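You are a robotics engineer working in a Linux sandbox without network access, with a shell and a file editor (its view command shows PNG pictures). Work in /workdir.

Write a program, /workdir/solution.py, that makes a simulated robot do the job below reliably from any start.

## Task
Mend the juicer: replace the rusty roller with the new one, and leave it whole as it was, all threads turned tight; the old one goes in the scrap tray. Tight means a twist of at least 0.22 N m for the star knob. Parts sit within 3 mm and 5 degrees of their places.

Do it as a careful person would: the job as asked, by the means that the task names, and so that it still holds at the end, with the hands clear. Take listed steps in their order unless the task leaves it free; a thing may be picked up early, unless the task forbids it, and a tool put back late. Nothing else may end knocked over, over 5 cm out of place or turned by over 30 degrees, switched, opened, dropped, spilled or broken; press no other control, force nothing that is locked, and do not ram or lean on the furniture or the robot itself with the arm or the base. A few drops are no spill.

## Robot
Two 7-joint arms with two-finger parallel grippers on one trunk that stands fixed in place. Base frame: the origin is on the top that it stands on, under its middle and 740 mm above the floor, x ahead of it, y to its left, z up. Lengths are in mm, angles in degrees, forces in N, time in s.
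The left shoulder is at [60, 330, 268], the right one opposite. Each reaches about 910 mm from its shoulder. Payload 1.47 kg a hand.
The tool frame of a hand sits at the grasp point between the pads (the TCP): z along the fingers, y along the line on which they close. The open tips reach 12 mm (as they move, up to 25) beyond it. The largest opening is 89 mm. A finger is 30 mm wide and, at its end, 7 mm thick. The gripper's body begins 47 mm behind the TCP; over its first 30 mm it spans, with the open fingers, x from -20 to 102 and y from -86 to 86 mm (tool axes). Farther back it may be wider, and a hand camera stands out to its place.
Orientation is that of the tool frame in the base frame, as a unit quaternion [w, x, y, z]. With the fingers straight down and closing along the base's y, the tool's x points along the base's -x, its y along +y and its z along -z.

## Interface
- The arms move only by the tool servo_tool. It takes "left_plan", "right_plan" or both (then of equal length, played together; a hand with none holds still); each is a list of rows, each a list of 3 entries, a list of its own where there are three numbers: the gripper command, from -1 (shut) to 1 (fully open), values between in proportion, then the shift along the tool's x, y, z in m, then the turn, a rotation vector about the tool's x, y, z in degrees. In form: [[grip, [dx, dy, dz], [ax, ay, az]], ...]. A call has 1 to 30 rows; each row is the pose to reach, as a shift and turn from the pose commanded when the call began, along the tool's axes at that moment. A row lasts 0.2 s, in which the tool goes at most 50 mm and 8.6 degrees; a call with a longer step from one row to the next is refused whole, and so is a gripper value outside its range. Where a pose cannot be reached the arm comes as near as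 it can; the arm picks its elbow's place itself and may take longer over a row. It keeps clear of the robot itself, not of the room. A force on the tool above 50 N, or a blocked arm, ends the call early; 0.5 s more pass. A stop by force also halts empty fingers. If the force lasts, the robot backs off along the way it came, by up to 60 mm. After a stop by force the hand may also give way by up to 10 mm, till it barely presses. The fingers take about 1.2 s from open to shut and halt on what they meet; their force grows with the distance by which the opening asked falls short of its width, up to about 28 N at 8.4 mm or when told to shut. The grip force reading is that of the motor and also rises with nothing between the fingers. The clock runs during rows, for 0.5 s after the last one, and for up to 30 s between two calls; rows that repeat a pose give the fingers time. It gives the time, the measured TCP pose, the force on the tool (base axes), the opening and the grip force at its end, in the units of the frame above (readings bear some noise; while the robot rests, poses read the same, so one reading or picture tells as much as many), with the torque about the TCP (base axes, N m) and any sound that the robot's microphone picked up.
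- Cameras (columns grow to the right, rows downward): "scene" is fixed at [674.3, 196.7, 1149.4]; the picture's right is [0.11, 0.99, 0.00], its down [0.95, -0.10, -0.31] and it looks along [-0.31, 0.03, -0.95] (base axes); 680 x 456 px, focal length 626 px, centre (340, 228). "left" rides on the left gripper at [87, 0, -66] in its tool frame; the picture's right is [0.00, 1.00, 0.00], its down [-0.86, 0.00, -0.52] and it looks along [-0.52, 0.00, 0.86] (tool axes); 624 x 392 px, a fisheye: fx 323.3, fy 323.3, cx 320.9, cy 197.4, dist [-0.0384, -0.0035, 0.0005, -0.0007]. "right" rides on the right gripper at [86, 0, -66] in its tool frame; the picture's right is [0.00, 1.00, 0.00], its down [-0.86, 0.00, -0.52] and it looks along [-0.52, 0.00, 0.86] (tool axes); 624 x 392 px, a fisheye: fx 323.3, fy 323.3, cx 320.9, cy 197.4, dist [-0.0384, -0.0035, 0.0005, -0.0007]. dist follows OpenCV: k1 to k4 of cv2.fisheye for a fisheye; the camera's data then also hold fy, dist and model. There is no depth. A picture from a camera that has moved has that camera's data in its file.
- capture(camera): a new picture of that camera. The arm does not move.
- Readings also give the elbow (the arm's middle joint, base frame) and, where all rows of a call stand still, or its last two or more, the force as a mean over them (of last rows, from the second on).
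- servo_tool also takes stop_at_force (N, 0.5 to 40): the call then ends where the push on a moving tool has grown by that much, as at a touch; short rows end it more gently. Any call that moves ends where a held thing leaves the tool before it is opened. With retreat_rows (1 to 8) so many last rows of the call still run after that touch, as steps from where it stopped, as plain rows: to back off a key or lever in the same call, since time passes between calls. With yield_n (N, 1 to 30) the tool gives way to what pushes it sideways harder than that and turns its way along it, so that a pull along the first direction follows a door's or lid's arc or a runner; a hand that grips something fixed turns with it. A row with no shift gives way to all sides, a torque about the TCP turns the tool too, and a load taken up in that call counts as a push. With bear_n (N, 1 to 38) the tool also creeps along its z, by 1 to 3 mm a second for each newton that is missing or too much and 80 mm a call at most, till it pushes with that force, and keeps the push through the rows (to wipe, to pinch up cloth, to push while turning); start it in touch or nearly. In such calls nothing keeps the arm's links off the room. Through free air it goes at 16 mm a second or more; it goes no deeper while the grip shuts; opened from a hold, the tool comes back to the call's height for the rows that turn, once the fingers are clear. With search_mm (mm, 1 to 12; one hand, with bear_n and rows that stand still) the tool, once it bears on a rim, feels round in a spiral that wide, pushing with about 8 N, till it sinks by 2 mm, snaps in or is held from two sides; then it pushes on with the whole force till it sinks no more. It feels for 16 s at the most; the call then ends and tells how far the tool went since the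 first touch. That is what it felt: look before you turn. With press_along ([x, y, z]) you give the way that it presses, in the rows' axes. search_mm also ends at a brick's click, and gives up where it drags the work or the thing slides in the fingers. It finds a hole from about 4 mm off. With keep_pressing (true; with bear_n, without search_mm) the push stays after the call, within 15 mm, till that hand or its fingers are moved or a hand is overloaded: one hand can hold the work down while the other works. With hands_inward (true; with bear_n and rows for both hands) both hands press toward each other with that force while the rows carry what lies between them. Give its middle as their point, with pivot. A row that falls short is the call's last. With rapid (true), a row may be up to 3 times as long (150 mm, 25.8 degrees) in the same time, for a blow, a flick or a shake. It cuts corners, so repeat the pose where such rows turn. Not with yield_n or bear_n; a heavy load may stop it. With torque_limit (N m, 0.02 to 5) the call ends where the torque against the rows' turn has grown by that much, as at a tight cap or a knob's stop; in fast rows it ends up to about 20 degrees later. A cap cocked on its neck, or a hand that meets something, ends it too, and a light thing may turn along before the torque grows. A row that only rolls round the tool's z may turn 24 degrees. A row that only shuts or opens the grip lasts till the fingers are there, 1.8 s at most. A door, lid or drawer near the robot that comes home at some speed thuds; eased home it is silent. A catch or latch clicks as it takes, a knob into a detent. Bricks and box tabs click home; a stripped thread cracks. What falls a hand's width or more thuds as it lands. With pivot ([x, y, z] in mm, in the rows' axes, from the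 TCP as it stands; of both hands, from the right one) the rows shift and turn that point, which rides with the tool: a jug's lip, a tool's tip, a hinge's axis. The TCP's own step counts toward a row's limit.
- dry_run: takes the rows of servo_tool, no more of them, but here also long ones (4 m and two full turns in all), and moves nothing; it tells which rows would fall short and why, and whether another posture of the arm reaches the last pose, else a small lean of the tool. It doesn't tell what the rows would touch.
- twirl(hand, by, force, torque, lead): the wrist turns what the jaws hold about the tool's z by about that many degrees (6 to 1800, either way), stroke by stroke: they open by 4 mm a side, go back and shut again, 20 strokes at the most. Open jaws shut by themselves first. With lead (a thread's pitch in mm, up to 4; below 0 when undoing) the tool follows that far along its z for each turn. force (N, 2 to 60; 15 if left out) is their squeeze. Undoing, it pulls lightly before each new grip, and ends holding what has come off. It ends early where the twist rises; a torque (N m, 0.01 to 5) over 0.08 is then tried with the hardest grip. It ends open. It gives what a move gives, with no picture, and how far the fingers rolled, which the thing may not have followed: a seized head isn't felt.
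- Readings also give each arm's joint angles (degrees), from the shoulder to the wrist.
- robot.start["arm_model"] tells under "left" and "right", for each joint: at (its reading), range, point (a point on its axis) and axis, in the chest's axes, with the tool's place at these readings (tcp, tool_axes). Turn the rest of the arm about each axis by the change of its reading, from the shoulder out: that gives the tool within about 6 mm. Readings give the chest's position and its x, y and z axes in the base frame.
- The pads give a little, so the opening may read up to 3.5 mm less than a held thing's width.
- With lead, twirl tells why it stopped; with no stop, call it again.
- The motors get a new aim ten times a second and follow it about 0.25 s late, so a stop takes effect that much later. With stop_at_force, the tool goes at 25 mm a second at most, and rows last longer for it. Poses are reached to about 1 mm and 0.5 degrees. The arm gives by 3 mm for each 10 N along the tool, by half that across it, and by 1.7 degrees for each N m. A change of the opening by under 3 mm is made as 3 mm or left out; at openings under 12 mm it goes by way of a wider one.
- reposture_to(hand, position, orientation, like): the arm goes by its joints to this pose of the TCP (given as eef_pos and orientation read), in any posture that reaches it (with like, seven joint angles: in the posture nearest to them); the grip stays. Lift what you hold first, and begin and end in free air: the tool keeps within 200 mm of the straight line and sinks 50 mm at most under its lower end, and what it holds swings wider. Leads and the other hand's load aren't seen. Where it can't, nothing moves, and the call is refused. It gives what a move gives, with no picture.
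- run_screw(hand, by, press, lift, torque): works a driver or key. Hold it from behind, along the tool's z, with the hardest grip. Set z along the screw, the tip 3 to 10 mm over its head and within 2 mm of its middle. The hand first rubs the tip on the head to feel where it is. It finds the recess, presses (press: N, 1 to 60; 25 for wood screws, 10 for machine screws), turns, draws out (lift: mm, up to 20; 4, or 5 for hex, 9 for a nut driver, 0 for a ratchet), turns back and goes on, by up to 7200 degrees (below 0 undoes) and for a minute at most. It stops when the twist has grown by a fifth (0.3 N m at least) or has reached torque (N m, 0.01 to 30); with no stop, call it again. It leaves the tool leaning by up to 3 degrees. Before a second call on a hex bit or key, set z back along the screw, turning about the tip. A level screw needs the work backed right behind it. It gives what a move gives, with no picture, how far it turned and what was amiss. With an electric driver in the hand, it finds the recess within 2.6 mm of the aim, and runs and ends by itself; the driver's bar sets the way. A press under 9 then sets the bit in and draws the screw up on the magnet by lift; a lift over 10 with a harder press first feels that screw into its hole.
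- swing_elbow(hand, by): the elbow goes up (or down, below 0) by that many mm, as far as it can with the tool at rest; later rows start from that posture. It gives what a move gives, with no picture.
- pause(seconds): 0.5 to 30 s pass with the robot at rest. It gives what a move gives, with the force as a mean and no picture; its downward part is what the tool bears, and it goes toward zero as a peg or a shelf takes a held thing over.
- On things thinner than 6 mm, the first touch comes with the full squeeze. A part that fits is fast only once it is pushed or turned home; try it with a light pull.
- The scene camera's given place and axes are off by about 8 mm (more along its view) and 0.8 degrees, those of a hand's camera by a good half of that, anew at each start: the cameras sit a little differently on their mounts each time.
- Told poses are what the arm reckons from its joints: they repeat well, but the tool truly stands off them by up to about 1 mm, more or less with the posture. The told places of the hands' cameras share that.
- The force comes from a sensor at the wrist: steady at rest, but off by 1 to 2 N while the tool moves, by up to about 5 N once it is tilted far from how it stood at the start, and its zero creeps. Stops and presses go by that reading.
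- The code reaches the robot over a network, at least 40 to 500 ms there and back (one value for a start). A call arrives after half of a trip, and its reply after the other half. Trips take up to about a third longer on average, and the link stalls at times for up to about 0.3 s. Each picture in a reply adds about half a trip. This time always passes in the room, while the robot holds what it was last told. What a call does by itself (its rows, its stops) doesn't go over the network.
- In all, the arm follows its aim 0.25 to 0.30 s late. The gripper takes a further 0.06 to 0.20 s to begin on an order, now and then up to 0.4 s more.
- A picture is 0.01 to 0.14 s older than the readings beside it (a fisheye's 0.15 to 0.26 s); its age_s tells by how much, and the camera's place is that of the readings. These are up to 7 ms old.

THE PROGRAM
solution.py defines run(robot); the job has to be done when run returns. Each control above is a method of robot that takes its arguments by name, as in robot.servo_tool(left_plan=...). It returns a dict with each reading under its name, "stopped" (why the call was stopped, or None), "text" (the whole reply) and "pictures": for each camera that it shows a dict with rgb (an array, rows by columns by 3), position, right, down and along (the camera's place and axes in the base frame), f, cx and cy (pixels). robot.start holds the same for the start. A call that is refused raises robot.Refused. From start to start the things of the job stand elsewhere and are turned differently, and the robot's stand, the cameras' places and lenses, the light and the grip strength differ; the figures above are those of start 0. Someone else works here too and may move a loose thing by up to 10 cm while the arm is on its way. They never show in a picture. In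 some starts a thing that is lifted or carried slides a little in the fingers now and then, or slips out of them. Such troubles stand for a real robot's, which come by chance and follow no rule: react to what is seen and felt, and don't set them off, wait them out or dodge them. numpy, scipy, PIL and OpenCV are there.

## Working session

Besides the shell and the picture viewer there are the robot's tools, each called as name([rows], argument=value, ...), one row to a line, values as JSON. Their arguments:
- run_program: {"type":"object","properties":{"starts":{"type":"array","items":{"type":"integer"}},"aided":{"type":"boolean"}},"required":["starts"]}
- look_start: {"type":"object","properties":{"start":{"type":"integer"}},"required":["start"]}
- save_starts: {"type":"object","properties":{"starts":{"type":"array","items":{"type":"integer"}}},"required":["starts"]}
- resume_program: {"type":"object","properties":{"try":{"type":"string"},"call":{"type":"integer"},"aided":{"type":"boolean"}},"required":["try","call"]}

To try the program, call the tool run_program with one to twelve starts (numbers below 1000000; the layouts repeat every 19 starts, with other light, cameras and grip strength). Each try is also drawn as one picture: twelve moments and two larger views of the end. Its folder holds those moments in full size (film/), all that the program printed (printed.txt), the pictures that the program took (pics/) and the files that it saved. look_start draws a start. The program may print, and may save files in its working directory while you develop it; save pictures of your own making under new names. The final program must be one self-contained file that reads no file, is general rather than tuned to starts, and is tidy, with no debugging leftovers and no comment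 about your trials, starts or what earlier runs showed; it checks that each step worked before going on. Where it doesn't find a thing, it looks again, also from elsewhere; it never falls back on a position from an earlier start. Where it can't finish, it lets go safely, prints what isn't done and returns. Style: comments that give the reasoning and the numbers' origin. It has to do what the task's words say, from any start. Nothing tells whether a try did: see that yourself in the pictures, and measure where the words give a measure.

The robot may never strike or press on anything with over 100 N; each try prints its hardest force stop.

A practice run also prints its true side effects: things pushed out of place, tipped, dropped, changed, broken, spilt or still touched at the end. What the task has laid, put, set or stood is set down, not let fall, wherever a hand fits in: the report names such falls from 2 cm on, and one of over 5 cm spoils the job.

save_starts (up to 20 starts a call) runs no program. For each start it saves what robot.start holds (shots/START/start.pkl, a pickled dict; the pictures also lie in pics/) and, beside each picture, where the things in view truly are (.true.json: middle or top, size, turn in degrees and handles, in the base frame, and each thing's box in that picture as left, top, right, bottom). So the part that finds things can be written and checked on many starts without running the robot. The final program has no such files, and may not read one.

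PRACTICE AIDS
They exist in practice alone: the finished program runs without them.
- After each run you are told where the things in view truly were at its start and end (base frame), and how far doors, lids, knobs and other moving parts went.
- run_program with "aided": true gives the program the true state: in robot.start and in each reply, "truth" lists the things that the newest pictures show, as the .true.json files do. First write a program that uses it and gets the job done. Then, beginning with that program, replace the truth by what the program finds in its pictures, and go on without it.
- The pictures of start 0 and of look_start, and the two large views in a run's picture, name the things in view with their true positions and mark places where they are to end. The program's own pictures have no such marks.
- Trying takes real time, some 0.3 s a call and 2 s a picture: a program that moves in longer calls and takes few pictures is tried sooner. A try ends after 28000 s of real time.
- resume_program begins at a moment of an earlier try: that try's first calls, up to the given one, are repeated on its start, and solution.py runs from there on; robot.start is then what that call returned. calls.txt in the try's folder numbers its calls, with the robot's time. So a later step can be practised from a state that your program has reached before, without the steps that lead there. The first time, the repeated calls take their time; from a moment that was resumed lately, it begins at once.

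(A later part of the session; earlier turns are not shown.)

```bash
cd /workdir; cat src/p_parts.py src/r_bench.py
```

```text
# ---------------------------------------------------------------------------
# The parts: how each is found, and how it may be gripped
# ---------------------------------------------------------------------------

class Part:
    """A thing with its pose on the bench or, while it is held, its pose in the tool's frame (grip)."""

    colour, size, height = "", (), 0.0  # the patch that the search looks for
    sure = 0.3  # the share of its edges that a fit must find; a fit to bare bench gets under 0.2
    slack = (15, 10)  # how far a guess may be off, in mm and degrees
    foot, middle = 0.0, 0.0  # heights on its own axis
    handled = False  # what is handled may fall, and come to rest anyhow

    def __init__(self, name, model):
        self.name, self.model = name, model
        self.home = self.pose = self.grip = self.last_seen = None

    @property
    def standing(self):
        return self.pose is not None and self.pose.R[2, 2] > 0.98

    def near_home(self, height):
        """Within the task's 3 mm and 5 degrees of its place in the juicer, or up to height mm above that."""
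        if self.pose is None or self.home is None:
            return False
        x, y, z = self.pose.p - self.home.p
        return math.hypot(x, y) < 3 and -3 < z < height and self.pose.R[2, 2] > math.cos(math.radians(5))

    @property
    def in_place(self):
        return self.near_home(3)

    def lose(self, where):
        self.pose, self.last_seen = None, where

    def looks(self):
        """The model whose edges are fitted."""
        return self.model

    def guesses(self, find, tumbled):
        """Rough poses, given a function that finds patches; if tumbled, also those after a fall."""
        return find(self.colour, self.size, self.height)

    def fit(self, views, pose, scenery, free=False):
        """Fits its place and its turn on the bench; if free, also its height and its lean."""
        axis, (shift, swivel) = pose.R[:, 2], self.slack
        frame = upright(pose((0, 0, self.middle)), pose.yaw if abs(axis[2]) > 0.98 else bearing(axis))
        slack = (shift, shift, 15 * free, 15 * (free or abs(axis[2]) < 0.05), 15 * free, swivel)
        moved, share = fit(views, placed(self.looks(), frame.inverse() * pose), frame, slack, scenery)
        pose = moved * frame.inverse() * pose
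        if free:
            # A thing at rest neither floats nor sinks into another; the balls are good to some mm.
            balls = covering_balls(placed(self.model, pose))
            share *= -18 < clearance(scenery, balls[:, :3], balls[:, 3]).min() < 8
        return pose, share

    def swivel(self, before):
        """How far it has turned on the bench, where that matters to the grip."""
        if abs(self.pose.R[2, 2]) > 0.95:
            return 0.0
        return wrap(2 * (bearing(self.pose.R[:, 2]) - bearing(before.R[:, 2]))) / 2

    def taken(self, grip):
        """Its frame as it is reckoned with in the hand."""
        return grip


class Tray(Part):
    colour, size, height = "blue", (180, 110), 20.0

    def holds(self, part):
        if part.pose is None:
            return False
        x, y, z = np.abs(self.pose.local(part.pose.p))
        return x < 70 and y < 40 and z < 32


class Block(Part):
    colour, size, height = "rust", (60, 60), BLOCK_TOP
    sure = 0.45


class Leaflet(Part):
    colour, size, height = "grey", (420, 50), 20.0
    slack = (30, 6)

    def guesses(self, find, tumbled):
        return [frame * upright((0, 0, 0), flip) for frame in super().guesses(find, tumbled)[:2] for flip in (0, 180)]


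class Knob(Part):
    colour, size, height = "black", (34,), 22.0
    sure, slack, middle, handled = 0.25, (8, 15), 20.75, True
    width, opening, rise = 34.0, 48.0, 55.0  # rise: how far above its grasp the hand is clear of it
    play = 4.5  # how far off its height may be felt when it is seated
    footprint = [(0, 0, 20)]  # discs (x, y, radius) that cover it on the bench
    leans = (0, 90, -90)  # how it may be set down, the best first

    @property
    def in_place(self):
        """On its stud, screwed down or not."""
        return self.near_home(THREAD + 4)

    def looks(self):
        return STAR

    def guesses(self, find, tumbled):
        """On its sleeve, on its head, or on the head's rim."""
        poses = super().guesses(find, tumbled)
        for frame in list(poses) if tumbled else []:
            poses.append(pointing(frame.p + 27 * UP, -UP))
            poses += [pointing(frame.p + 17 * UP - self.middle * level(angle), level(angle))
                      for angle in range(0, 360, 45)]
        return poses

    def fit(self, views, pose, scenery, free=False):
        """The star repeats every 60 degrees, and a fit draws it in from 15."""
        fits = [super().fit(views, pose, scenery, free)]
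        if fits[0][1] > 0.1:
            for spin in (20, 40):
                fits.append(super().fit(views, fits[0][0] * upright((0, 0, 0), spin), scenery, free))
        return max(fits, key=lambda found: found[1])

    def grasps(self, arm):
        """Always across the head. Near the bench the hand can tilt from -40 to 58 degrees, which
        is enough to give a fallen knob a quarter turn; failing that, it is only moved."""
        head, axis = self.pose((0, 0, self.middle)), self.pose.R[:, 2]
        if self.in_place:
            ways = itertools.product(arm.headings(head), [0])
        elif abs(axis[2]) > 0.95:
            tilts = (0, 20, -20, 35, -35, 50) if self.standing else (54, -37, 0)
            ways = [(heading, tilt) for tilt in tilts for heading in arm.headings(head)]
        else:
            ways = [(bearing(-axis), 54), (bearing(-axis), 50), (bearing(axis), -37)]
            ways += [(bearing(axis) + side, tilt) for tilt in (0, 25, -25, 45, -37) for side in (0, 180)]
        # An upright hand covers the head with its pads, whose tips stay 6 mm above the knob's foot.
        floor = lowest(placed(self.model, self.pose))
        return [pinch(head, heading, tilt, 17 if tilt else KNOB_GRIP - self.middle, floor) for heading, tilt in ways]


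class Plate(Part):
    colour, size, height = "green", (200, 99), 8.0
    sure, handled = 0.45, True
    width, opening, rise, play = 13.0, 36.0, 55.0, 3.0
    footprint = [(x, HANDLE_Y, 58) for x in (-55, 0, 55)]
    leans = (0,)

    def looks(self):
        return PLATE + PLATE_MARKS

    def guesses(self, find, tumbled):
        return [frame * upright((0, 0, 0), flip) * Frame((0, -HANDLE_Y, 0))
                for frame in super().guesses(find, tumbled)[:2] for flip in (0, 180)]

    def swivel(self, before):
        return wrap(self.pose.yaw - before.yaw)

    def grasps(self, arm):
        """The pads cover the handle's bar, and their tips pass 4 mm above the rollers' pins."""
        sides = sorted((0, 180), key=lambda side: abs(wrap(self.home.yaw + side - arm.outward(self.home.p))))
        bar, slope = self.pose((0, HANDLE_Y, 37.5)), math.degrees(math.asin(self.pose.R[2, 0]))
        return [pinch(bar, self.pose.yaw + side, tilt + (-slope if side else slope), 11.5)
                for tilt in (0, 15, -15, 30) for side in sides]


class Roller(Part):
    """Both of its ends are alike, so its frame's z is kept pointing upward, or toward the wrist."""

    slack, foot, handled, rusty = (10, 12), -62.0, True, False
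    width, rise, play = 44.0, 80.0, 8.0
    footprint = [(0, 0, 62)]
    leans = (90, -90)

    @property
    def opening(self):
        """Wide round a roller that a touch would tip off its pin."""
        return 72.0 if self.standing and not self.in_place else 57.0

    @property
    def sure(self):
        """Any step may pass for an edge of polished steel, so more of them are asked for."""
        return 0.3 if self.rusty else 0.5

    def looks(self):
        return roller("rust", "rust") if self.rusty else roller("mirror", "steel")

    def guesses(self, find, tumbled):
        """Standing on a pin, lying, or leaning on something with one end."""
        colour = "rust" if self.rusty else "grey"
        poses = [frame.shifted(62 * UP) for frame in find(colour, (44,), 101)[:2]]
        for frame in find(colour, (78, 44), 32)[:2]:
            poses.append(pointing(frame.p + 22 * UP, frame.R[:, 0]))
            poses += [pointing(frame.p + 40 * UP, side * frame.R[:, 0] + 0.7 * UP) for side in (-1, 1) if tumbled]
        return poses

    def fit(self, views, pose, scenery, free=False):
        pose, share = super().fit(views, pose, scenery, free or 0.3 < pose.R[2, 2] < 0.9 and len(views) > 1)
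        return (pose if pose.R[2, 2] >= 0 else pose * HALF_TURN), share

    def taken(self, grip):
        return grip if grip.R[2, 2] < 0 else grip * HALF_TURN

    def grasps(self, arm):
        """Always across the body. A standing roller is held high, so that it hangs; a lying one at its
        middle, and the new one so that a quarter turn of the hand will stand it up."""
        middle, axis = self.pose.p, self.pose.R[:, 2]
        if self.in_place:
            ways = itertools.product((0, -10, 10, -20, 20), self.ring_headings(arm))
        else:
            ways = itertools.product((0, -12, 12, -24, 24, -36, 36), arm.headings(middle))
        if self.standing:
            # Held off the pads' middle, it leaves the fingers more room on one side.
            return [pinch(middle + 21 * UP + aside * level(heading), heading, tilt, 12)
                    for tilt, heading in ways for aside in ((-4, 4) if tilt else (0,))]
        tilts = (52, 58, 45, 35, -37, -25, 25, -12, 12, 0)
        return [pinch(middle + along * axis, bearing(axis) + side, tilt, 12, lowest(placed(self.model, self.pose)))
                for along in ((20, 0) if axis[2] > 0.3 else (0, 15, -15))
                for tilt in (tilts[::-1] if self.rusty else tilts) for side in (0, 180)]

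    def ring_headings(self, arm):
        """Between its two neighbours the fingers fit only when they close along the ring of rollers."""
        return sorted((self.home.yaw, self.home.yaw + 180), key=lambda h: abs(wrap(h - arm.outward(self.home.p))))


# ---------------------------------------------------------------------------
# The bench: what stands where
# ---------------------------------------------------------------------------

class Bench:
    """Finds the things, keeps track of them, and takes the pictures for it."""

    def __init__(self, robot):
        self.robot, self.mount = robot, Frame()
        self.arms = [Arm(robot, hand) for hand in ("left", "right")]
        self.arm, self.idle = self.arms
        self.juicer, self.held, self.views = None, None, []
        self.knobs = [Knob("star knob", KNOB) for _ in STUDS]
        self.plate = Plate("cheek plate", PLATE)
        self.rollers = [Roller("roller", roller()) for _ in BUSHES]
        self.old, self.new = None, Roller("new roller", roller())
        self.tray, self.leaflet = Tray("scrap tray", TRAY), Leaflet("leaflet", LEAFLET)
        self.block = Block("block", BLOCK)

    def solids(self, *without, seen=False):
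        """All that is known to stand there; if seen, as a camera sees it."""
        solids = MAST + self.idle.solids() + (self.arm.column() if seen else [])
        if self.juicer is None:
            # Till the juicer is found, nothing on the bench is taken to be over 270 mm high.
            return solids + [box((0, 1000), (-1000, 1000), (0, 270), "unsure")]
        solids += placed(ROOM + ([] if self.juicer in without else BED + FITTINGS), self.juicer)
        for part in [*self.knobs, self.plate, *self.rollers, self.new, self.tray, self.leaflet, self.block]:
            if part.pose is not None and part not in without:
                solids += placed(part.looks() if seen and part is self.plate else part.model, part.pose)
        return solids

    def look(self):
        arm = self.arm
        picture = self.robot.capture(camera=arm.hand)["pictures"][arm.hand]
        load = [Solid(solid.frame, solid.half + 2, solid.is_round, "hand") for solid in arm.load]
        return View(picture, self.mount, placed(finger_solids(arm.opening) + load, arm.pose))

    def look_down_on(self, point, heights, turns, count):
        """Up to count views of a point, from these heights and turns off the wrist's mid-range."""
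        arm, views, used = self.arm, [], set()
        outward = arm.outward(point)
        # An upright hand can't come nearer than 200 mm to its shoulder's axis.
        reach = np.linalg.norm((point - arm.foot)[:2])
        point = point * (1, 1, 0) + max(0, 215 - reach) * level(outward)
        for height, by in itertools.product(heights, turns):
            goal = stance(point + 25 * level(outward + by) + height * UP, outward + by)
            if len(views) < count and by not in used and arm.travel(goal, self.solids()):
                used.add(by)
                views.append(self.look())
        return views

    def area(self, point=None, within=170):
        """The bench, or the part of it round a point."""
        if point is None:
            return self.juicer, (-560, 560), BENCH[1]
        return Frame(point * (1, 1, 0)), (-within, within), (-within, within)

    def locate(self, part, views, area=None):
        """Fits the part where it was last seen, and wherever else these views suggest.

        It takes several views to tell how a fallen thing lies, and on what.
        """
        scenery, tumbled = self.solids(part, seen=True), part.handled and len(views) > 1
        area = area or self.area(part.pose and part.pose.p)

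        def guesses(floors):
            return part.guesses(lambda *patch: search(views, *patch, area, scenery, floors=floors), tumbled)

        poses = [pose for pose in (part.pose, part.home if tumbled else None) if pose]
        fits = [part.fit(views, pose, scenery) for pose in poses + ([] if part.in_place else guesses([0.0]))]
        fits.sort(key=lambda found: -found[1])
        if tumbled:
            # A free fit always finds a few more edges, so it has to be clearly better.
            poses = [pose for pose, _ in fits[:3]] + ([] if part.in_place else guesses(FLOORS))
            fits += [(pose, 0.85 * share) for pose, share in (part.fit(views, pose, scenery, True) for pose in poses)]
        pose, share = max(fits, key=lambda found: found[1], default=(None, 0))
        dbg("locate", part.name, len(views), len(fits), sorted([round(float(f[1]), 2) for f in fits])[::-1][:5], pose and (self.juicer.local(pose.p), self.juicer.R.T @ pose.R[:, 2], round(wrap(pose.yaw - self.juicer.yaw), 1)), part.pose and pose and np.linalg.norm(part.pose.p - pose.p).round(1), dbg_err(self, part, pose))
        if share >= part.sure:
            part.pose = pose
        return share >= part.sure

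    def inspect(self, part):
        """A closer look from up to three sides."""
        heights = [part.pose.p[2] + by for by in (160, 220, 290)]
        views = self.look_down_on(part.pose.p, heights, (-70, 0, 70, -120, 120), 3)
        return len(views) > 1 and self.locate(part, views)

    def seek(self, part):
        """Looks for a part from ever new places, those nearest to where it was last seen first."""
        last = self.juicer.p if part.last_seen is None else part.last_seen
        spots = [self.juicer((x, y, 0)) for x in range(-450, 451, 180) for y in (-200, 0, 200, 400)]
        spots = [last] + sorted(spots, key=lambda spot: np.linalg.norm((spot - last)[:2]))
        views = []
        for spot in spots:
            part.pose = None
            fresh = self.look_down_on(spot, (300, 350), (-50, 50, 0), 2 if spot is last else 1)
            views = (views + fresh)[-3:]
            if fresh and self.locate(part, views, self.area()) and (not part.handled or self.inspect(part)):
                return
        part.pose = None
        raise Trouble(f"the {part.name} was not found")

    def spot_juicer(self, views):
        """The juicer's place to a few cm, by its green plate; its handle and label tell the front."""
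        model = BED + FITTINGS + placed(PLATE + PLATE_MARKS, Frame(PLATE_SEAT * UP))
        model += [solid for x, y in STUDS for solid in placed(KNOB, Frame((x, y, KNOB_SEAT)))]
        model += [solid for x, y in BUSHES for solid in placed(roller(), Frame((x, y, ROLLER_SEAT)))]
        bench = [box((-2000, 2000), (-2000, 2000), (-40, 0), "wood")]
        for frame in search(views, "green", (200, 99), KNOB_SEAT, (Frame(), (0, 900), (-800, 800)), bench):
            ways = []
            for flip in (0, 180):
                guess = frame * upright((0, 0, 0), flip) * Frame((0, -HANDLE_Y, 0))
                ways.append([fit([view], model, guess, (30, 30, 0, 0, 0, 10), bench, (16, 12, 8, 5, 3, 2))
                             for view in views])
            fits = max(ways, key=lambda fits: sum(share for _, share in fits))
            # The hands' cameras are told more truly than the scene's, which comes first.
            pose, share = max(fits[1:] + [(fits[0][0], fits[0][1] * 0.6)], key=lambda found: found[1])
            if share > 0.28:
                return pose
        return None

    def find_juicer(self):
        pictures = self.robot.start["pictures"]
        views = [View(pictures["scene"])]
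        views += [View(pictures[arm.hand], None, placed(finger_solids(arm.opening), arm.pose)) for arm in self.arms]
        lookouts = itertools.product((0, 40, -40, 75, -75), (self.arms, self.arms[::-1]))
        while (pose := self.spot_juicer(views)) is None:
            angle, (self.arm, self.idle) = next(lookouts, (None, self.arms))
            if angle is None:
                raise Trouble("the juicer was not found")
            if self.arm.travel(stance(self.arm.foot + 330 * level(angle) + 400 * UP, angle), self.solids()):
                views = [View(self.robot.capture(camera="scene")["pictures"]["scene"]), self.look()]
        self.arm, self.idle = sorted(self.arms, key=lambda arm: np.linalg.norm(arm.foot - pose.p))
        self.settle(pose)

    def settle(self, pose):
        """Sets the juicer's pose, and with it those of the parts in it."""
        self.juicer = pose
        homes = [upright((x, y, KNOB_SEAT)) for x, y in STUDS] + [Frame(PLATE_SEAT * UP)]
        middle = np.mean(BUSHES, 0)
        homes += [upright((x, y, ROLLER_SEAT), bearing((x, y) - middle)) for x, y in BUSHES]
        for part, home in zip([*self.knobs, self.plate, *self.rollers], homes):
            part.home = part.pose = pose * home

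    def park_idle(self):
        """Folds the other arm away, toward the robot's middle, where no furniture is."""
        self.arm, self.idle = self.idle, self.arm
        arm, inward = self.arm, -np.sign(self.arm.foot[1])
        spots = [stance(arm.foot + reach * level(inward * angle) + 330 * UP, inward * (angle - 30))
                 for reach in (200, 240, 280, 330) for angle in range(-15, 61, 15)]
        spots.sort(key=lambda spot: -np.linalg.norm(spot[:2] - self.juicer.p[:2]))
        obstacles, arm.jaws = self.solids(), 0.0
        for spot in spots:
            if arm.gaps([spot], obstacles)[0] > 45 and arm.travel(spot, obstacles):
                break
        self.arm, self.idle = self.idle, self.arm

    def survey(self):
        """Views from all round fix the juicer, the camera's seat on its mount and all else."""
        self.find_juicer()
        self.park_idle()
        arm, juicer = self.arm, self.juicer
        outward = arm.outward(juicer.p)
        # 300 mm up, the fingers clear the leaflet, whose place isn't known yet.
        goals = [stance(juicer.p + 50 * level(outward + by) + 300 * UP, outward + by) for by in (-110, -35, 35, 110)]
        goals = goals[::-1] if wrap(arm.at[3] - outward) > 0 else goals
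        goals += [stance(juicer.p + 30 * level(juicer.yaw + side) + 230 * UP, juicer.yaw + side) for side in (0, 180)]
        goals += [stance(point, arm.outward(point)) for point in juicer([(-200, 0, 300), (200, 0, 300)])]
        self.views = [self.look() for goal in goals if arm.travel(goal, self.solids())]
        inside = [*self.knobs, self.plate, *self.rollers]
        model = BED + FITTINGS + [solid for part in inside for solid in placed(
            part.looks() if part is self.plate else part.model, juicer.inverse() * part.pose)]
        pose, share = fit(self.views, model, juicer, (20, 20, 0, 0, 0, 3), self.solids(juicer, *inside, seen=True),
                          (24, 16, 12, 8, 5, 3, 2, 2), calibrate=True)
        if len(self.views) < 4 or share < 0.4:
            raise Trouble("the juicer could not be measured")
        self.mount = self.views[0].told.inverse() * self.views[0].camera
        self.settle(pose)
        dbg("juicer", pose.p, pose.yaw, share, len(self.views), self.mount.p, turn_vector(self.mount.R), "coarse off", pose.local(juicer.p))
        self.old = max(self.rollers, key=self.rustiness)
        self.old.name, self.old.rusty = "rusty roller", True
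        dbg("rust", [round(self.rustiness(r), 2) for r in self.rollers])
        for part in (self.leaflet, self.tray, self.block, self.new):
            if not self.locate(part, self.views, self.area()) and part is not self.block:
                self.seek(part)

    def rustiness(self, part):
        """How red the roller's upper pin is, where the survey's views show it."""
        point, reds = part.pose((0, 0, 60)), []
        for view in self.views:
            pixel = view.project(point)[None]
            if view.holds(pixel)[0] and view.cast(pixel, self.solids())[1][0] > np.linalg.norm(point - view.camera.p) - 9:
                reds.append(sample(view.tones, pixel[None])[0, 0, 0])
        return float(np.median(reds)) if reds else 0.0

    def bare(self, points, views):
        """For each point on the bench, whether the views show plain wood there."""
        scenery, wood, other = self.solids(seen=True), 0, 0
        for view in views:
            pixels = view.project(points)
            shown = view.holds(pixels) & (view.cast(pixels, scenery)[0] == "wood")
            shades = sample(view.balanced().astype(np.float32), pixels[None])[0]
            strange = sum(likeness(shades, colour) for colour in ("grey", "green", "blue", "rust")) > 0.5
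            wood, other = wood + (shown & ~strange), other + (shown & strange)
        return wood > other
```

```bash
cd /workdir; cat src/f_vision.py; cat dev/rec.py; cat dev/w.sh; cat tmp/w1.py
```

```text
# ---------------------------------------------------------------------------
# Seeing: a coarse search by colour, then a fit of the model's edges
# ---------------------------------------------------------------------------

# Typical colours, read from pictures. Only their differences across an edge
# are used, in logarithms, where brightness and colour cast cancel.
PAINTS = {"wood": (175, 142, 105), "green": (64, 104, 76), "black": (48, 46, 48),
          "brass": (150, 120, 40), "paper": (190, 185, 168), "brown": (115, 78, 62),
          "blue": (35, 72, 115), "steel": (150, 148, 145), "mirror": (125, 106, 81),
          "rust": (98, 58, 45), "hole": (30, 22, 16)}


def tones(rgb):
    """Two measures of hue, and brightness, which shadows and glare make less telling."""
    r, g, b = np.moveaxis(np.log(np.asarray(rgb, np.float32) + 12), -1, 0)
    return np.stack([r - g, b - g, 0.12 * (r + g + b)], -1)


def sample(image, pixels):
    grid = np.asarray(pixels, np.float32)
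    return cv2.remap(image, grid[..., 0], grid[..., 1], cv2.INTER_LINEAR)


class View:
    """A picture, its camera, and the fingers that stand in it."""

    def __init__(self, picture, mount=None, fingers=()):
        self.rgb = picture["rgb"].astype(np.float32)
        self.tones = tones(cv2.GaussianBlur(self.rgb, (0, 0), 0.7))
        self.grain = np.median(np.linalg.norm(self.tones[:, 2:] - self.tones[:, :-2], axis=-1))
        axes = np.column_stack([picture["right"], picture["down"], picture["along"]])
        self.told = Frame(picture["position"], Rotation.from_matrix(axes).as_matrix())
        self.camera = self.told * (mount or Frame())
        self.focal = np.array([picture["f"], picture.get("fy") or picture["f"]], float)
        self.centre = np.array([picture["cx"], picture["cy"]], float)
        self.size = np.array(self.rgb.shape[1::-1])
        self.fingers = list(fingers)
        # The lens as a table from the angle off its axis to the distance from the centre.
        self.angles = np.linspace(0, 1.45, 600)
        if picture.get("model") == "fisheye":
            self.radii = self.angles * np.polyval([*picture["dist"][::-1], 1], self.angles ** 2)
        else:
            self.radii = np.tan(self.angles)

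    def balanced(self):
        """The tones without this camera's brightness and cast, which the bench's wood gives away."""
        red, blue, light = np.moveaxis(self.tones, -1, 0)
        wooden = (red > 0.08) & (blue < -0.15) & (light > 1.5)
        if wooden.sum() < 2000:
            return self.tones
        return self.tones - np.median(self.tones[wooden], 0) + tones(PAINTS["wood"])

    def project(self, points, camera=None):
        q = (camera or self.camera).local(points)
        off = np.hypot(q[..., 0], q[..., 1]) + 1e-9
        radius = np.interp(np.arctan2(off, q[..., 2]), self.angles, self.radii)
        return self.centre + self.focal * q[..., :2] * (radius / off)[..., None]

    def rays(self, pixels):
        xy = (pixels - self.centre) / self.focal
        radius = np.linalg.norm(xy, axis=-1, keepdims=True) + 1e-9
        angle = np.interp(radius, self.radii, self.angles)
        return np.concatenate([xy / radius * np.sin(angle), np.cos(angle)], -1) @ self.camera.R.T

    def holds(self, pixels, border=3):
        """Inside the picture, and inside the fisheye's black corners."""
        inside = ((pixels > border) & (pixels < self.size - 1 - border)).all(-1)
        return inside & (np.linalg.norm((pixels - self.centre) / self.focal, axis=-1) < 0.97)

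    def cast(self, pixels, solids):
        """For each pixel, the paint of the nearest solid and its distance."""
        rays, solids = self.rays(pixels), list(solids) + self.fingers
        depths = np.array([np.full(len(rays), 1e5)] + [solid.depth(self.camera.p, rays) for solid in solids])
        return np.array(["none"] + [solid.paint for solid in solids])[depths.argmin(0)], depths.min(0)


def edges(solid, eye, spacing):
    """Points on a solid's edges and outline as seen from the eye, with their directions."""
    lines, (a, b, c) = [], solid.half
    points, ways = [], []
    if solid.is_round:
        angles = np.linspace(0, 2 * np.pi, max(12, int(2 * np.pi * a / spacing)), endpoint=False)
        ring = np.column_stack([np.cos(angles), np.sin(angles), 0 * angles])
        for z in (c, -c) if c > 0.5 else (c,):
            points.append(a * ring + z * UP)
            ways.append(np.cross(UP, ring))
        x, y, _ = solid.frame.local(eye)
        if math.hypot(x, y) > a:
            spread = math.degrees(math.acos(a / math.hypot(x, y)))
            lines = [(a * level(bearing((x, y)) + side * spread), 2) for side in (-1, 1)]
    else:
        for axis, signs in itertools.product(range(3), itertools.product((-1, 1), repeat=2)):
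            middle = np.insert(signs, axis, 0) * solid.half
            if c > 0.5 or middle[2] > 0:
                lines.append((middle, axis))
    for middle, axis in lines:
        count = int(2 * solid.half[axis] / spacing)
        along = (np.arange(count) + 0.5) / max(count, 1) * 2 - 1
        points.append(middle + np.outer(along * solid.half[axis], np.eye(3)[axis]))
        ways.append(np.tile(np.eye(3)[axis], (count, 1)))
    return solid.frame(np.vstack(points)), np.vstack(ways) @ solid.frame.R.T


def expected_edges(view, solids, scenery):
    """The edge points that should show: places, pixels, normals and the step in tone."""
    eye = view.camera.p
    apart = np.linalg.norm(solids[0].frame.p - eye) / view.focal[0]
    found = [edges(solid, eye, apart * max(3.5, solid.half.max() / 18)) for solid in solids]
    points, ways = (np.vstack(part) for part in zip(*found))
    pixels = view.project(points)
    normals = (view.project(points + 0.2 * ways) - pixels)[:, ::-1] * (1, -1)
    normals /= np.linalg.norm(normals, axis=1, keepdims=True) + 1e-12
    inside = view.holds(pixels)
    points, pixels, normals = points[inside], pixels[inside], normals[inside]
    paints, depths = view.cast(np.vstack([pixels - 1.3 * normals, pixels + 1.3 * normals]), solids + scenery)
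    paints, depths = paints.reshape(2, -1), depths.reshape(2, -1)
    # One side of a true edge lies at the point's own distance; at a grazing outline, nearly.
    keep = (np.abs(depths - np.linalg.norm(points - eye, axis=1)) < 3 + 9 * apart).any(0)
    keep &= np.isin(paints, list(PAINTS)).all(0) & (paints[0] != paints[1])
    colours = np.array([[PAINTS[paint] for paint in side[keep]] for side in paints], float).reshape(2, -1, 3)
    # Polished steel may look lighter or darker than what is beside it, so no step is foretold there.
    matt = ~np.isin(paints[:, keep], ("steel", "mirror")).any(0)
    return points[keep], pixels[keep], normals[keep], np.diff(tones(colours), axis=0)[0] * matt[:, None]


def seek_edges(view, pixels, normals, steps, reach):
    """How far along its normal each edge really lies, and whether it was found."""
    offsets = np.arange(-reach - 2.5, reach + 2.51, 0.5)
    lines = pixels[:, None] + offsets[:, None] * normals[:, None]
    size, profile = np.linalg.norm(steps, axis=1, keepdims=True), sample(view.tones, lines)
    change = profile[:, 7:-3] - profile[:, 3:-7]
    least = np.where(size > 0, np.clip(0.2 * size, 0.035, 0.08), max(0.028, 2.6 * view.grain))
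    # Where no step is foretold, the nearest clear one is taken; highlights would be the strongest.
    strength = np.linalg.norm(change, axis=-1)
    clear = np.minimum(strength, 2 * least) * (strength == cv2.dilate(strength, np.ones((1, 3))))
    rise = np.where(size > 0, np.einsum("nkc,nc->nk", change, steps / (size + 1e-9)), clear)
    best = (rise * (1 - 0.5 * (offsets[5:-5] / reach) ** 2)).argmax(1)
    rows = np.arange(len(best))
    found = rise[rows, best] > least[:, 0]
    # Logarithms shift a blurred edge toward its dark side, so it is centred on plain colours.
    colours = sample(view.rgb, lines)[rows[:, None], best[:, None] + np.arange(11)]
    change = np.einsum("nkc,nc->nk", np.diff(colours, axis=1), colours[:, 8] - colours[:, 2])
    weights = np.maximum(change, 0) ** 2 + 1e-6
    return offsets[best + 5] + weights @ np.linspace(-2.25, 2.25, 10) / weights.sum(1), found


def fit(views, model, pose, slack, scenery, reaches=(12, 8, 5, 3, 2), calibrate=False):
    """Moves the model till its edges lie on those in the views.

    slack tells how far the pose may be off, along and about its own axes. With
    calibrate, the camera's seat on its mount is fitted too. Gives the pose and
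    the share of the expected edges that are there.
    """
    # A hand camera sits about 5 mm and half a degree off its told place.
    slack = np.concatenate([slack, np.repeat((5.0, 0.5), 3) * calibrate])
    free, total, share = np.flatnonzero(slack), np.zeros(12), 0.0
    for reach in reaches:
        matches, expected = [], 0
        for view in views:
            points, pixels, normals, steps = expected_edges(view, placed(model, pose), scenery)
            if len(points):
                shifts, found = seek_edges(view, pixels, normals, steps, reach)
                goals = pixels + shifts[:, None] * normals
                matches.append((view, pose.local(points[found]), goals[found], normals[found]))
                expected += len(points)
        if sum(len(match[1]) for match in matches) < 15:
            return pose, 0.0

        def misses(change):
            thing = pose.nudged(change[:6])
            return np.concatenate([((view.project(thing(points), view.camera.nudged(change[6:])) - goals)
                                    * normals).sum(1) for view, points, goals, normals in matches])

        errors, change = misses(np.zeros(12)), np.zeros(12)
        slopes = np.column_stack([(misses(0.05 * np.eye(12)[i]) - errors) / 0.05 for i in free])
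        # Neighbouring points err alike, hence the heavy weight of the slack.
        stiffness = 4 / slack[free] ** 2
        for scale in np.geomspace(reach, max(0.2 * reach, 0.6), 6):
            weights = 1 / (1 + ((errors + slopes @ change[free]) / scale) ** 2) ** 2
            change[free] = -np.linalg.solve(slopes.T @ (slopes * weights[:, None]) + np.diag(stiffness),
                                            slopes.T @ (weights * errors) + stiffness * total[free])
        share = (np.abs(misses(change)) < 1.2).sum() / expected
        pose, total = pose.nudged(change[:6]), total + change
        for view in views:
            view.camera = view.camera.nudged(change[6:])
    return pose, share


def ramp(values, low, high):
    return np.clip((values - low) / (high - low), 0, 1)


def likeness(shades, colour):
    """How much these tones have this colour, from 0 to 1."""
    red, blue, light = np.moveaxis(shades, -1, 0)
    dark = tones(PAINTS["wood"])[2] - light
    if colour == "green":
        return ramp(-red, 0.1, 0.25) * ramp(-blue, 0.05, 0.15)
    if colour == "blue":
        return ramp(blue - red, 0.15, 0.3) * ramp(blue, 0.05, 0.15)
    if colour == "black":
        return ramp(dark, 0.1, 0.2) * ramp(np.hypot(red, blue), 0.2, 0.12)
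    if colour == "rust":
        return ramp(red, 0.24, 0.32) * ramp(dark, 0.03, 0.1)
    return ramp(red - blue, 0.33, 0.2) * ramp(red, -0.25, -0.1)


def evidence(view, colour, scenery):
    """How like the colour each pixel is, and for every third one how far ahead that tells anything.

    A pixel tells nothing about what is behind a known thing, nor where that thing has the colour itself.
    """
    coarse = np.stack(np.meshgrid(*(np.arange(0.0, n + 2, 3) for n in view.size)), -1)
    paints, depths = view.cast(coarse.reshape(-1, 2), scenery)
    plain = [paint for paint, rgb in PAINTS.items() if likeness(tones(rgb), colour) < 0.2]
    depths = (depths * np.isin(paints, plain)).reshape(coarse.shape[:2]).astype(np.float32)
    return likeness(view.balanced(), colour).astype(np.float32), cv2.erode(depths, np.ones((3, 3)))


def search(views, colour, size, height, area, scenery, count=3, floors=(0.0,)):
    """The likeliest upright frames, on one of the floors, under a patch of this colour, size and height.

    area is a frame and the spans of x and y in it.
    """
    frame, xs, ys = area
    cell = max(3.0, min(size) / 16)
    grid = frame(np.stack(np.meshgrid(np.arange(*xs, cell), np.arange(*ys, cell), 0.0), -1)[:, :, 0])
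    span = np.arange(-int(max(size) * 0.75 / cell) - 4, int(max(size) * 0.75 / cell) + 5) * cell
    offsets = np.stack(np.meshgrid(span, span, 0.0), -1)[:, :, 0]
    yaws = np.arange(0, 180, 1200 / max(size)) if len(size) == 2 else [0.0]
    maps = [evidence(view, colour, scenery) for view in views]
    scores = np.zeros((len(floors), len(yaws)) + grid.shape[:2], np.float32)
    for floor, layer in zip(floors, scores):
        places = grid + (floor + height) * UP
        total, weight = np.zeros((2,) + grid.shape[:2], np.float32)
        for view, (like, depths) in zip(views, maps):
            pixels, apart = view.project(places), np.linalg.norm(view.camera.p - places, axis=-1)
            # Steep views tell the most.
            worth = ((view.camera.p[2] - floor - height) / apart) ** 2
            worth *= view.holds(pixels) & (sample(depths, pixels / 3) > apart - 15)
            total += worth * sample(like, pixels)
            weight += worth
        # What no view shows doesn't count for the patch, and counts half against its rim.
        within, around = total / (weight + 0.03), (total + 0.015) / (weight + 0.03)
        for yaw, score in zip(yaws, layer):
            patch = Solid(upright((0, 0, 0), yaw), (size[0] / 2, size[-1] / 2, 1e3), len(size) == 1, colour)
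            outside = patch.distance(offsets)
            inner, rim = outside < 0, (outside > cell) & (outside < 4 * cell)
            score += cv2.filter2D(within, -1, inner / inner.sum()) - 0.7 * cv2.filter2D(around, -1, rim / rim.sum())
    frames = []
    while len(frames) < count and scores.max() > 0.12:
        floor, yaw, *peak = np.unravel_index(scores.argmax(), scores.shape)
        place = grid[tuple(peak)]
        frames.append(upright(place + floors[floor] * UP, frame.yaw + yaws[yaw]))
        scores[:, :, np.linalg.norm(grid - place, axis=-1) < 0.6 * min(size)] = 0
    return frames


# ---- development recorder (not part of the final program) ----
import pickle as _pickle, time as _time, traceback as _tb
np.set_printoptions(precision=2, suppress=True, linewidth=170)
_LOG=open('trace.txt','w')
def dbg(*a): print(*a,file=_LOG,flush=True)
class Recorder:
    def __init__(s, robot):
        s._r=robot; s.start=robot.start; s.Refused=robot.Refused; s.n=0; s.f=open('log.pkl','wb'); s.truth=robot.start.get('truth')
        s.tag=''; s.t=0; s._dump('start',{},robot.start)
    def _dump(s,name,k,rep):
        rep=dict(rep); 
        if rep.get('pictures'):
            rep['pictures']={c:{**{a:b for a,b in p.items() if a!='rgb'},'png':cv2.imencode('.png',p['rgb'])[1].tobytes()} for c,p in rep['pictures'].items()}
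        _pickle.dump((name,k,rep,getattr(s,'tag','')),s.f); s.f.flush()
    def __getattr__(s,name):
        fn=getattr(s._r,name)
        def call(**k):
            s.n+=1
            rep=fn(**k)
            if rep.get('truth'): s.truth=rep['truth']
            s._dump(name,k,rep)
            st=[f.name for f in _tb.extract_stack()[:-1] if f.name not in('call','play','order','insist','<lambda>','run','<module>','_run','main','_run_code','_run_module_as_main')][-4:]
            h='left' if 'left_plan' in k or k.get('hand')=='left' else 'right'
            if h+'_eef_pos' in rep and name!='dry_run':
                s.t=rep['t']
                w,x,y,z=rep[h+'_orientation']; P=Frame(rep[h+'_eef_pos'],Rotation.from_quat([x,y,z,w]).as_matrix())
                o={a:b for a,b in k.items() if not a.endswith('_plan') and a!='hand'}
                dbg(f"  #{s.n} {'' if name=='servo_tool' else name} t={rep['t']:.1f} {'/'.join(st)} {h[0]} n={len(k.get(h+'_plan',[]))} {o or ''} p={P.p} h={heading_of(P):.1f} ti={tilt_of(P):.1f} F={np.array(rep.get(h+'_mean force',rep[h+'_ft_force']))} T={np.array(rep[h+'_wrist_torque'])} op={rep[h+'_opening']} gf={rep[h+'_grasp_force']} q={np.round(rep[h+'_joint angles']).astype(int)}"+(f" STOP {rep['stopped'][:45]}" if rep['stopped'] else '')+(' SHORT' if 'out of reach' in rep['text'] else '')+''.join(' SOUND '+l for l in rep['text'].split('\n') if 'sound' in l.lower() or 'heard' in l.lower()))
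            elif name=='dry_run':
                if 'fall short' in rep['text']: dbg(f"  #{s.n} dry {rep['text'][:260]!r}")
            else: dbg(f"  #{s.n} {name} {k} {'/'.join(st)}")
            return rep
        return call
def _mid(part): return {'star knob':(0,0,14),'cheek plate':(0,6.5,22)}.get(part.name,(0,0,0))
def _near(job,p): return min([t for t in job.robot.truth if 'centre' in t],key=lambda t:np.linalg.norm(t['centre']-p))
def dbg_held(job):
    if not job.robot.start.get('truth'): return
    arm,part=job.arm,job.held; mid=_mid(part); t=_near(job,arm.pose(part.grip(mid)))
    dbg('   held err',arm.pose.local(t['centre'])-part.grip(mid),'tilt',t['tilt'],'slant',round(slant(part.grip),1))
def dbg_err(job,part,pose):
    if not job.robot.start.get('truth') or pose is None or not part.handled: return ''
    p=pose(_mid(part)); t=_near(job,p); return f"err {(p-t['centre']).round(1)} {t['name'][:6]} tilt {t['tilt']}"
#!/bin/bash
cd /workdir; (timeout 560 python3 dev/world.py 0 1 2 3 4 5 6 7 8 9 "$@" > tmp/o1.txt 2>&1 &  timeout 560 python3 dev/world.py 10 11 12 13 14 15 16 17 18 "$@" > tmp/o2.txt 2>&1; wait); cat tmp/o1.txt tmp/o2.txt | cut -c1-260
import sys; sys.path.insert(0,'/workdir/dev')
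import world as Wd, numpy as np
S=Wd.S
def why(job,goals,rise,opening,load=None):
    arm=job.arm; ob=job.solids(); print('at',arm.at,arm.joints,round(arm.linkage.stretch(arm.pose)),'outward',arm.outward(arm.at))
    for g in goals:
        up=S.raised(g,rise); r=[round(arm.linkage.stretch(S.pose_of(g))),round(arm.linkage.stretch(S.pose_of(up))),arm.gaps([g],ob,opening,[])[0].round(1),arm.gaps(S.blend([g,up],8.,8.),ob,opening,[]).min().round(1),arm.gaps([arm.at,up],ob,opening,load)]
        res=[]
        for c in list(arm.detours(arm.at,up))[:12]:
            st=np.array([arm.at]+S.blend(c,12.,6.)); gp=arm.gaps(st,ob,opening,load)
            q=arm.linkage.swung(arm.joints,0)[-1]; f=None; path=S.blend(c+[g+c[-1]-up],50.,15.); mg=1e9
            for n,five in enumerate(path):
                q2=arm.linkage.follow(q,S.pose_of(five))
                if q2 is None: f=f'{n}/{len(path)} q={q.round()}'; break
                q=q2; b=arm.body(q)[1:]; mg=min(mg,S.clearance(ob,b[:,:3],b[:,3]).min())
            res.append((int(min(arm.linkage.stretch(S.pose_of(x)) for x in st)),int(gp.min()),int(mg),f))
        print(g,'rel',round(S.wrap(g[3]-arm.outward(g))),'r',np.linalg.norm(g[:2]-arm.foot[:2]).round(),r); print('   ',res[:3],sum(x[2] is None for x in res))
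```

```bash
cd /workdir; cat dev/world.py; cat dev/tr.sh dev/st.sh dev/trc.sh; nproc
```

```text
"""kinematic stand-in for the robot and the things, to test planning and recovery offline"""
import pickle,sys,os,time,numpy as np,itertools,traceback
os.environ['OMP_NUM_THREADS']='1'
sys.path.insert(0,'/workdir'); sys.path.insert(0,'/workdir/tmp')
os.chdir('/workdir')
import types,glob
S=types.ModuleType('S')
_src=''.join(open(p).read() for p in sorted(glob.glob('/workdir/src/*.py')))
_src=''.join(('\n' if '# DEV' in l else l) for l in _src.splitlines(True))
open('/workdir/tmp/S.py','w').write(_src)
exec(compile(_src,'/workdir/tmp/S.py','exec'),S.__dict__)
from scipy.spatial.transform import Rotation
from lay import things
np.set_printoptions(precision=1,suppress=True,linewidth=170)
V=int(os.environ.get('V',0))
LOG=[]
def dbg(*a):
    if a[0] in('TROUBLE','GAVE UP'): LOG.append(' '.join(map(str,a)))
    if V and a[0] not in('stroke','on'): print(*a)
S.dbg=dbg; S._tb=traceback
F=S.Frame
class World:
    class Refused(Exception): pass
    def __init__(s,i,seed=0,slip=0,mover=0,jitter=0):
        s.rng=np.random.default_rng(seed); s.slip=slip; s.mover=mover
        s.start=pickle.load(open(f'/workdir/shots/{i}/start.pkl','rb')); s.state=dict(s.start); s.state.pop('pictures'); s.state['stopped']=None; s.state['text']=''
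        s.K={h:S.Linkage(s.start['arm_model'][h],F(s.start['chest position'],np.array(s.start['chest axes']).T)) for h in('left','right')}
        t=things(i); pl=[x for x in t if x['name']=='green cheek plate'][0]
        s.J=S.upright(np.array(pl['centre'])-S.turn(S.UP,pl['yaw'])@[0,6.4,pl['centre'][2]],pl['yaw'])
        s.new=None; s.leaf=None
        for x in t:
            if x['name']=='roller' and np.linalg.norm(s.J.local(x['centre'])[:2])>60:
                s.new=F(x['centre'],S.turn(S.UP,x['yaw'])@S.turn((1,0,0),x['tilt']))
            if x['name']=='leaflet':
                s.leaf=S.upright(np.array(x['centre'])*(1,1,0),x['yaw'])*F((0,-67,0))
        s.new=s.new or NEW.get(i%19) and NEW[i%19](s.J)
        s.leaf=s.leaf or LEAF.get(i%19) and LEAF[i%19](s.J)
        if jitter:
            D=F(np.r_[s.rng.normal(0,jitter,2),0]); s.J=D*s.J; s.new=D*s.new; s.leaf=s.leaf and D*s.leaf
        s.held=None; s.calls=0; s.worst=(1e9,''); s.events=[]
    def bind(s,job):
        s.job=job; J=s.J; mid=np.mean(S.BUSHES,0)
        s.T={job.plate:J*F(S.PLATE_SEAT*S.UP),job.new:s.new,job.tray:J*F((-260,20,0)),job.block:J*F((220,20,0)),job.leaflet:s.leaf}
        for k,(x,y) in zip(job.knobs,S.STUDS): s.T[k]=J*F((x,y,S.KNOB_SEAT))
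        for k,(x,y) in zip(job.rollers,S.BUSHES): s.T[k]=J*F((x,y,S.ROLLER_SEAT))
        s.old=job.rollers[0]
    def pose(s,h):
        st=s.state; w,x,y,z=st[h+'_orientation']; return F(st[h+'_eef_pos'],Rotation.from_quat([x,y,z,w]).as_matrix())
    def threaded(s,p):
        if not isinstance(p,S.Knob): return None
        q=s.J.local(s.T[p].p)
        return q[2]-S.KNOB_SEAT if abs(abs(q[0])-84)<3 and abs(q[1])<3 and q[2]<S.KNOB_SEAT+6.01 else None
    def solids(s,*without):
        out=S.placed(S.ROOM+S.BED+S.FITTINGS,s.J)+S.MAST
        for p,T in s.T.items():
            if T is not None and p not in without: out+=S.placed(p.model,T)
        return out
    def free(s,p,T,gap=3):
        b=S.covering_balls(S.placed(p.model,T)); so=[x for x in s.solids(p) if x.paint!='wood']+s.job.arm.column()+s.job.idle.column()
        return S.clearance(so,b[:,:3],b[:,3]).min()>gap and s.J.local(T.p)[1]>-290
    def settle(s,p,T):
        q=s.J.local(T.p)
        if isinstance(p,S.Roller):
            if T.R[2,2]<0: T=T*S.HALF_TURN
            if T.R[2,2]>0.97 and np.linalg.norm(q[:2]-S.BUSHES[0])<4: return s.J*F((*S.BUSHES[0],82))
            if T.R[2,2]>0.97 and np.linalg.norm(q[:2]-(220,20))<4: return s.J*F((220,20,65))
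            tq=s.T[s.job.tray].local(T.p)
            if abs(tq[0])<80 and abs(tq[1])<50: return S.pointing(s.T[s.job.tray]((0,0,26)),s.T[s.job.tray].R[:,0])
            if T.R[2,2]>0.999: return S.upright((*T.p[:2],62))
            return S.pointing((*T.p[:2],22),T.R[:,2]*(1,1,0))
        if isinstance(p,S.Knob):
            if abs(abs(q[0])-84)<3 and abs(q[1])<3 and q[2]>120: return s.J*F((np.sign(q[0])*84,0,min(q[2],137)))
            if T.R[2,2]>0.93: return S.upright(T.p*(1,1,0))
            if T.R[2,2]<-0.8: return S.pointing((*T.p[:2],27),-S.UP)
            a=S.level(S.bearing(T.R[:,2])); return S.pointing(T((0,0,20.75))*(1,1,0)+17*S.UP-20.75*a,a)
        if np.linalg.norm(q[:2])<3: return s.J*F((0,0,123))
        return S.upright(T.p*(1,1,0),T.yaw)
    def drop(s):
        p=s.held; s.held=None
        for r in np.linspace(20,300,60):
            at=s.T[p].p*(1,1,0)+np.r_[s.rng.normal(0,r/2,2),0]; a=S.level(s.rng.uniform(0,360))
            if isinstance(p,S.Roller): T=S.pointing(at+22*S.UP,a)
            elif isinstance(p,S.Knob): T=[S.upright(at),S.pointing(at+27*S.UP,-S.UP),S.pointing(at+17*S.UP,a)][s.rng.integers(3)]
            else: T=S.upright(at,s.T[p].yaw+s.rng.normal(0,20))
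            if s.free(p,T): break
        s.T[p]=T; s.events.append(f'drop {p.name} {s.J.local(T.p)} z{T.R[2,2]:.0f}')
        if V: print('!!',s.events[-1])
    def shove(s):
        loose=[p for p,T in s.T.items() if T is not None and p is not s.held and p.handled and T.p[2]<63 and not (p is s.old)]
        if not loose: return
        p=min(loose,key=lambda p:np.linalg.norm(s.T[p].p-s.job.arm.pose.p))
        if np.linalg.norm(s.T[p].p-s.job.arm.pose.p)<90: return
        for _ in range(20):
            T=s.T[p].shifted(s.rng.uniform(40,100)*S.level(s.rng.uniform(0,360)))
            if s.free(p,T,20): s.T[p]=T; s.events.append(f'move {p.name} {s.J.local(T.p)}'); break
        if V: print('!!',s.events[-1:])
    def run_rows(s,h,rows):
        st=s.state; P=s.pose(h); q=np.array(st[h+'_joint angles'],float); pd=np.zeros(3); Q=P; out=[]
        for g,d,r in rows:
            d=np.array(d)*1000; N=P.nudged(np.r_[d,r]); tv=S.turn_vector(Q.R.T@N.R)
            n=int(max(np.linalg.norm(N.p-Q.p)/50,np.linalg.norm(tv)/12))+1
            for j in range(n):
                M=F(Q.p+(N.p-Q.p)*(j+1)/n,Q.R@Rotation.from_rotvec(tv*(j+1)/n,degrees=True).as_matrix())
                K=s.K[h]; K.range=K.range+(-2.5,2.5); q2=K.follow(q,M); K.range=K.range-(-2.5,2.5)
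                if q2 is None: return out+[None]
                q=q2
            out.append((N,q,np.linalg.norm(d-pd),tv)); pd=d; Q=N
        return out
    def servo_tool(s,**k):
        h='left' if 'left_plan' in k else 'right'; st=s.state; rows=k[h+'_plan']; s.calls+=1
        if not 1<=len(rows)<=30: raise s.Refused('rows')
        arm=[a for a in s.job.arms if a.hand==h][0]; other=[a for a in s.job.arms if a.hand!=h][0]
        want=(rows[0][0]+1)*44.5; P=s.pose(h); st['stopped']=None; force=0
        if s.held is not None and arm is s.job.arm and want>s.held.width:
            s.T[s.held]=s.settle(s.held,s.T[s.held]); s.held=None
        if s.held is None and arm is s.job.arm and want<10 and st[h+'_opening']>10:
            for p,T in s.T.items():
                if p.handled and T is not None:
                    c=P.local(T((0,6.5,37.5)) if p is s.job.plate else T((0,0,p.middle)))
                    if abs(c[1])<8 and np.linalg.norm(c-(0,0,12))<30: s.held=p; s.grip=(P.inverse()*T).shifted((0,-c[1],0))
        st[h+'_opening']=s.held.width if s.held is not None and arm is s.job.arm else want
        for step in s.run_rows(h,rows):
            if step is None: st['text']='out of reach'; s.events.append('SHORT '+'/'.join(f.name for f in traceback.extract_stack()[-7:-3])); break
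            N,q,d,tv=step
            if not(d<=50.01 and (np.linalg.norm(tv)<=8.6 or (np.linalg.norm(tv[:2])<1e-3 and abs(tv[2])<=24))): raise s.Refused(f'step {d} {tv}')
            x,y,z,w=Rotation.from_matrix(N.R).as_quat(); st.update({h+'_eef_pos':N.p,h+'_orientation':[w,x,y,z],h+'_joint angles':q}); st['t']+=0.2
            if s.held is not None and arm is s.job.arm:
                gap=s.threaded(s.held)
                if gap is not None and (gap<5.99 or tv[2]>1):
                    gap=min(6,gap-tv[2]/360); s.T[s.held]=F((*s.T[s.held].p[:2],S.KNOB_SEAT+max(gap,0)),s.T[s.held].R); force=-8*(gap<5.99)
                    if gap<=0 and 'torque_limit' in k: st['stopped']='the torque grew'; break
                else:
                    s.T[s.held]=N*s.grip
                    if s.rng.random()<s.slip*d/1000 and N.p[2]>70 and 'stop_at_force' not in k: s.drop(); st['stopped']='it left the tool'; st[h+'_opening']=0; break
            if d>0.1 or abs(tv[2])>1:
                b=S.hand_balls(st[h+'_opening']); near=[p for p,T in s.T.items() if T is not None and p.handled and (p is s.held or np.linalg.norm(N.local(T.p)[:2])<12)]
                so=s.solids(*near)+other.solids(); g=S.clearance(so+arm.column(),N(b[:,:3]),b[:,3]).min(); b=arm.body(q)[1:]; g2=S.clearance(so,b[:,:3],b[:,3]).min()
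                if min(g,g2)<s.worst[0]: s.worst=(round(min(g,g2),1),('hand ' if g<g2 else 'arm ')+'/'.join(f.name for f in traceback.extract_stack()[-8:-3]))
        if 'stop_at_force' not in k and s.rng.random()<s.mover: s.shove()
        st['t']+=0.9; st[h+'_ft_force']=[0,0,force]
        return dict(st)
    def reposture_to(s,hand,position,orientation,like):
        K=s.K[hand]; q=np.array(s.state[hand+'_joint angles'],float); s.state['stopped']=None; s.state['t']+=1.3
        s.q3=max(getattr(s,'q3',0),abs(q[2])*(hand==s.job.arm.hand and s.job.views!=[])); s.dev=max(getattr(s,'dev',0),np.linalg.norm(K.forward((q+like)/2)[0].p-position)); s.nrep=getattr(s,'nrep',0)+1
        s.state[hand+'_joint angles']=np.array(like)
        return dict(s.state)
    def twirl(s,**k): return {**s.state,'stopped':'the twist at the wrist rose to the torque asked for'}
    def dry_run(s,**k):
        h='left' if 'left_plan' in k else 'right'
        return dict(text='rows fall short' if None in s.run_rows(h,k[h+'_plan']) else 'ok',stopped=None)
    def capture(s,camera): return dict(text='',stopped=None,pictures=s.start['pictures'])
NEW={}; LEAF={5:lambda J:J*S.upright((0,290,0),0),3:lambda J:J*S.upright((-28.7,307.7,0),-0.8)}
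class Dummy:
    def __init__(s,arm): s.P=arm.pose; s.told=s.camera=F()
class Job(S.Job):
    def look(s): return Dummy(s.arm)
    def spot_juicer(s,views): return s.robot.J.nudged(np.r_[s.robot.rng.normal(0,5,2),0,0,0,0.5])
    def rustiness(s,p): return float(p is s.rollers[0])
    def bare(s,points,views): return np.ones(len(points))
    def check_grip(s): pass
    def locate(s,part,views,area=None):
        T=s.robot.T[part]
        if T is None: return False
        if area is None and np.abs(T.p-part.pose.p)[:2].max()>170: return False
        def sees(v):
            q=v.P.local(T.p)-(87,0,-66); q=np.array([q[1],q@(-.86,0,-.52),q@(-.52,0,.86)]); a=np.arctan2(np.hypot(*q[:2]),q[2])*323*q[:2]/np.hypot(*q[:2])
            return abs(a[0])<290 and abs(a[1])<190
        if not any(map(sees,views)): return False
        if len(views)==1 and part.pose is not None and abs(T.R[2,2]-part.pose.R[2,2])>0.3: return False
        if isinstance(part,S.Roller) and T.R[2,2]<0: T=T*S.HALF_TURN
        part.pose=T.shifted(np.r_[s.robot.rng.normal(0,0.3,2),0])
        if isinstance(part,S.Roller) and part.standing and part.home: part.pose=S.upright(part.pose.p,part.home.yaw)
        return True
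def touch_down(s,goal,force,slowly): s.feel(goal,force); return 0.0
S.Arm.touch_down=touch_down
S.fit=lambda views,model,pose,*a,**k:(W.J,0.7)
def go(i,seed=0,**k):
    global W
    W=World(i,seed,**k); job=Job(W); W.bind(job); LOG.clear(); t0=time.time()
    if W.new is None or W.leaf is None: return print(i,'no truth',W.new is None,W.leaf is None)
    done='DONE'
    for name,step in job.steps():
        if V: print('STEP',name)
        try: job.insist(step)
        except S.Trouble as e:
            done=f'FAILED {name}: {e}'; break
    ok=all(W.threaded(k_) is not None and W.threaded(k_)<0.1 for k_ in job.knobs) and np.linalg.norm(W.J.local(W.T[job.new].p)-(23.5,-13.6,82))<3 and np.linalg.norm(W.T[job.tray].local(W.T[W.old].p))<40
    print(i,seed,done,'ok' if ok else 'NOT OK',f"t={W.state['t']:.0f} cpu={time.time()-t0:.0f} rep={W.nrep},{W.dev:.1f},{W.q3:.0f} worst={float(W.worst[0])} {W.worst[1] if W.worst[0]<1.5 else ''}",W.events[:6] or '',*[ '\n     '+l[:150] for l in list(dict.fromkeys(LOG))[:4] if V or not ok or not(W.slip or W.mover)],flush=True)
    return job
if __name__=='__main__':
    k={a.split('=')[0]:float(a.split('=')[1]) for a in sys.argv[1:] if '=' in a}; seed=int(k.pop('seed',0))
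    for i in [int(a) for a in sys.argv[1:] if '=' not in a] or range(19): go(i,seed,**k)
#!/bin/bash
# tr.sh RUN : trace without the robot calls
grep -v '^  #' /workdir/runs/$1/trace.txt | grep -v '^stroke' | sed -e 's/array//g' -e 's/np.float64//g' | tr -s ' ' | cut -c1-${W:-210}
#!/bin/bash
# st.sh RUN 'from regex' 'to regex'
/workdir/dev/tr.sh $1 | awk -v a="$2" -v b="$3" '$0~a{p=1} p&&b!=""&&$0~b{exit} p' | sed -e 's/\[ /[/g' -e 's/ \]/]/g' -e 's/ ,/,/g' -e 's/\([0-9]\.[0-9][0-9]\)[0-9]*/\1/g' -e 's/^locate //' | uniq
#!/bin/bash
# trc.sh RUN from to : calls in a range
awk -v a=$2 -v b=$3 '/^  #/{n=substr($1,2)+0} n>=a&&n<=b' /workdir/runs/$1/trace.txt | sed -e 's/ q=\[[^]]*\]//' -e "s/{'stop_at_force': \([0-9.]*\)}/f\1/" -e 's/array//g' -e 's/np.float64//g' -e 's/stopped in row \([0-9]*\) ([a-z]* hand)/\1/' | tr -s ' ' | cut -c1-${W:-230}
2
```

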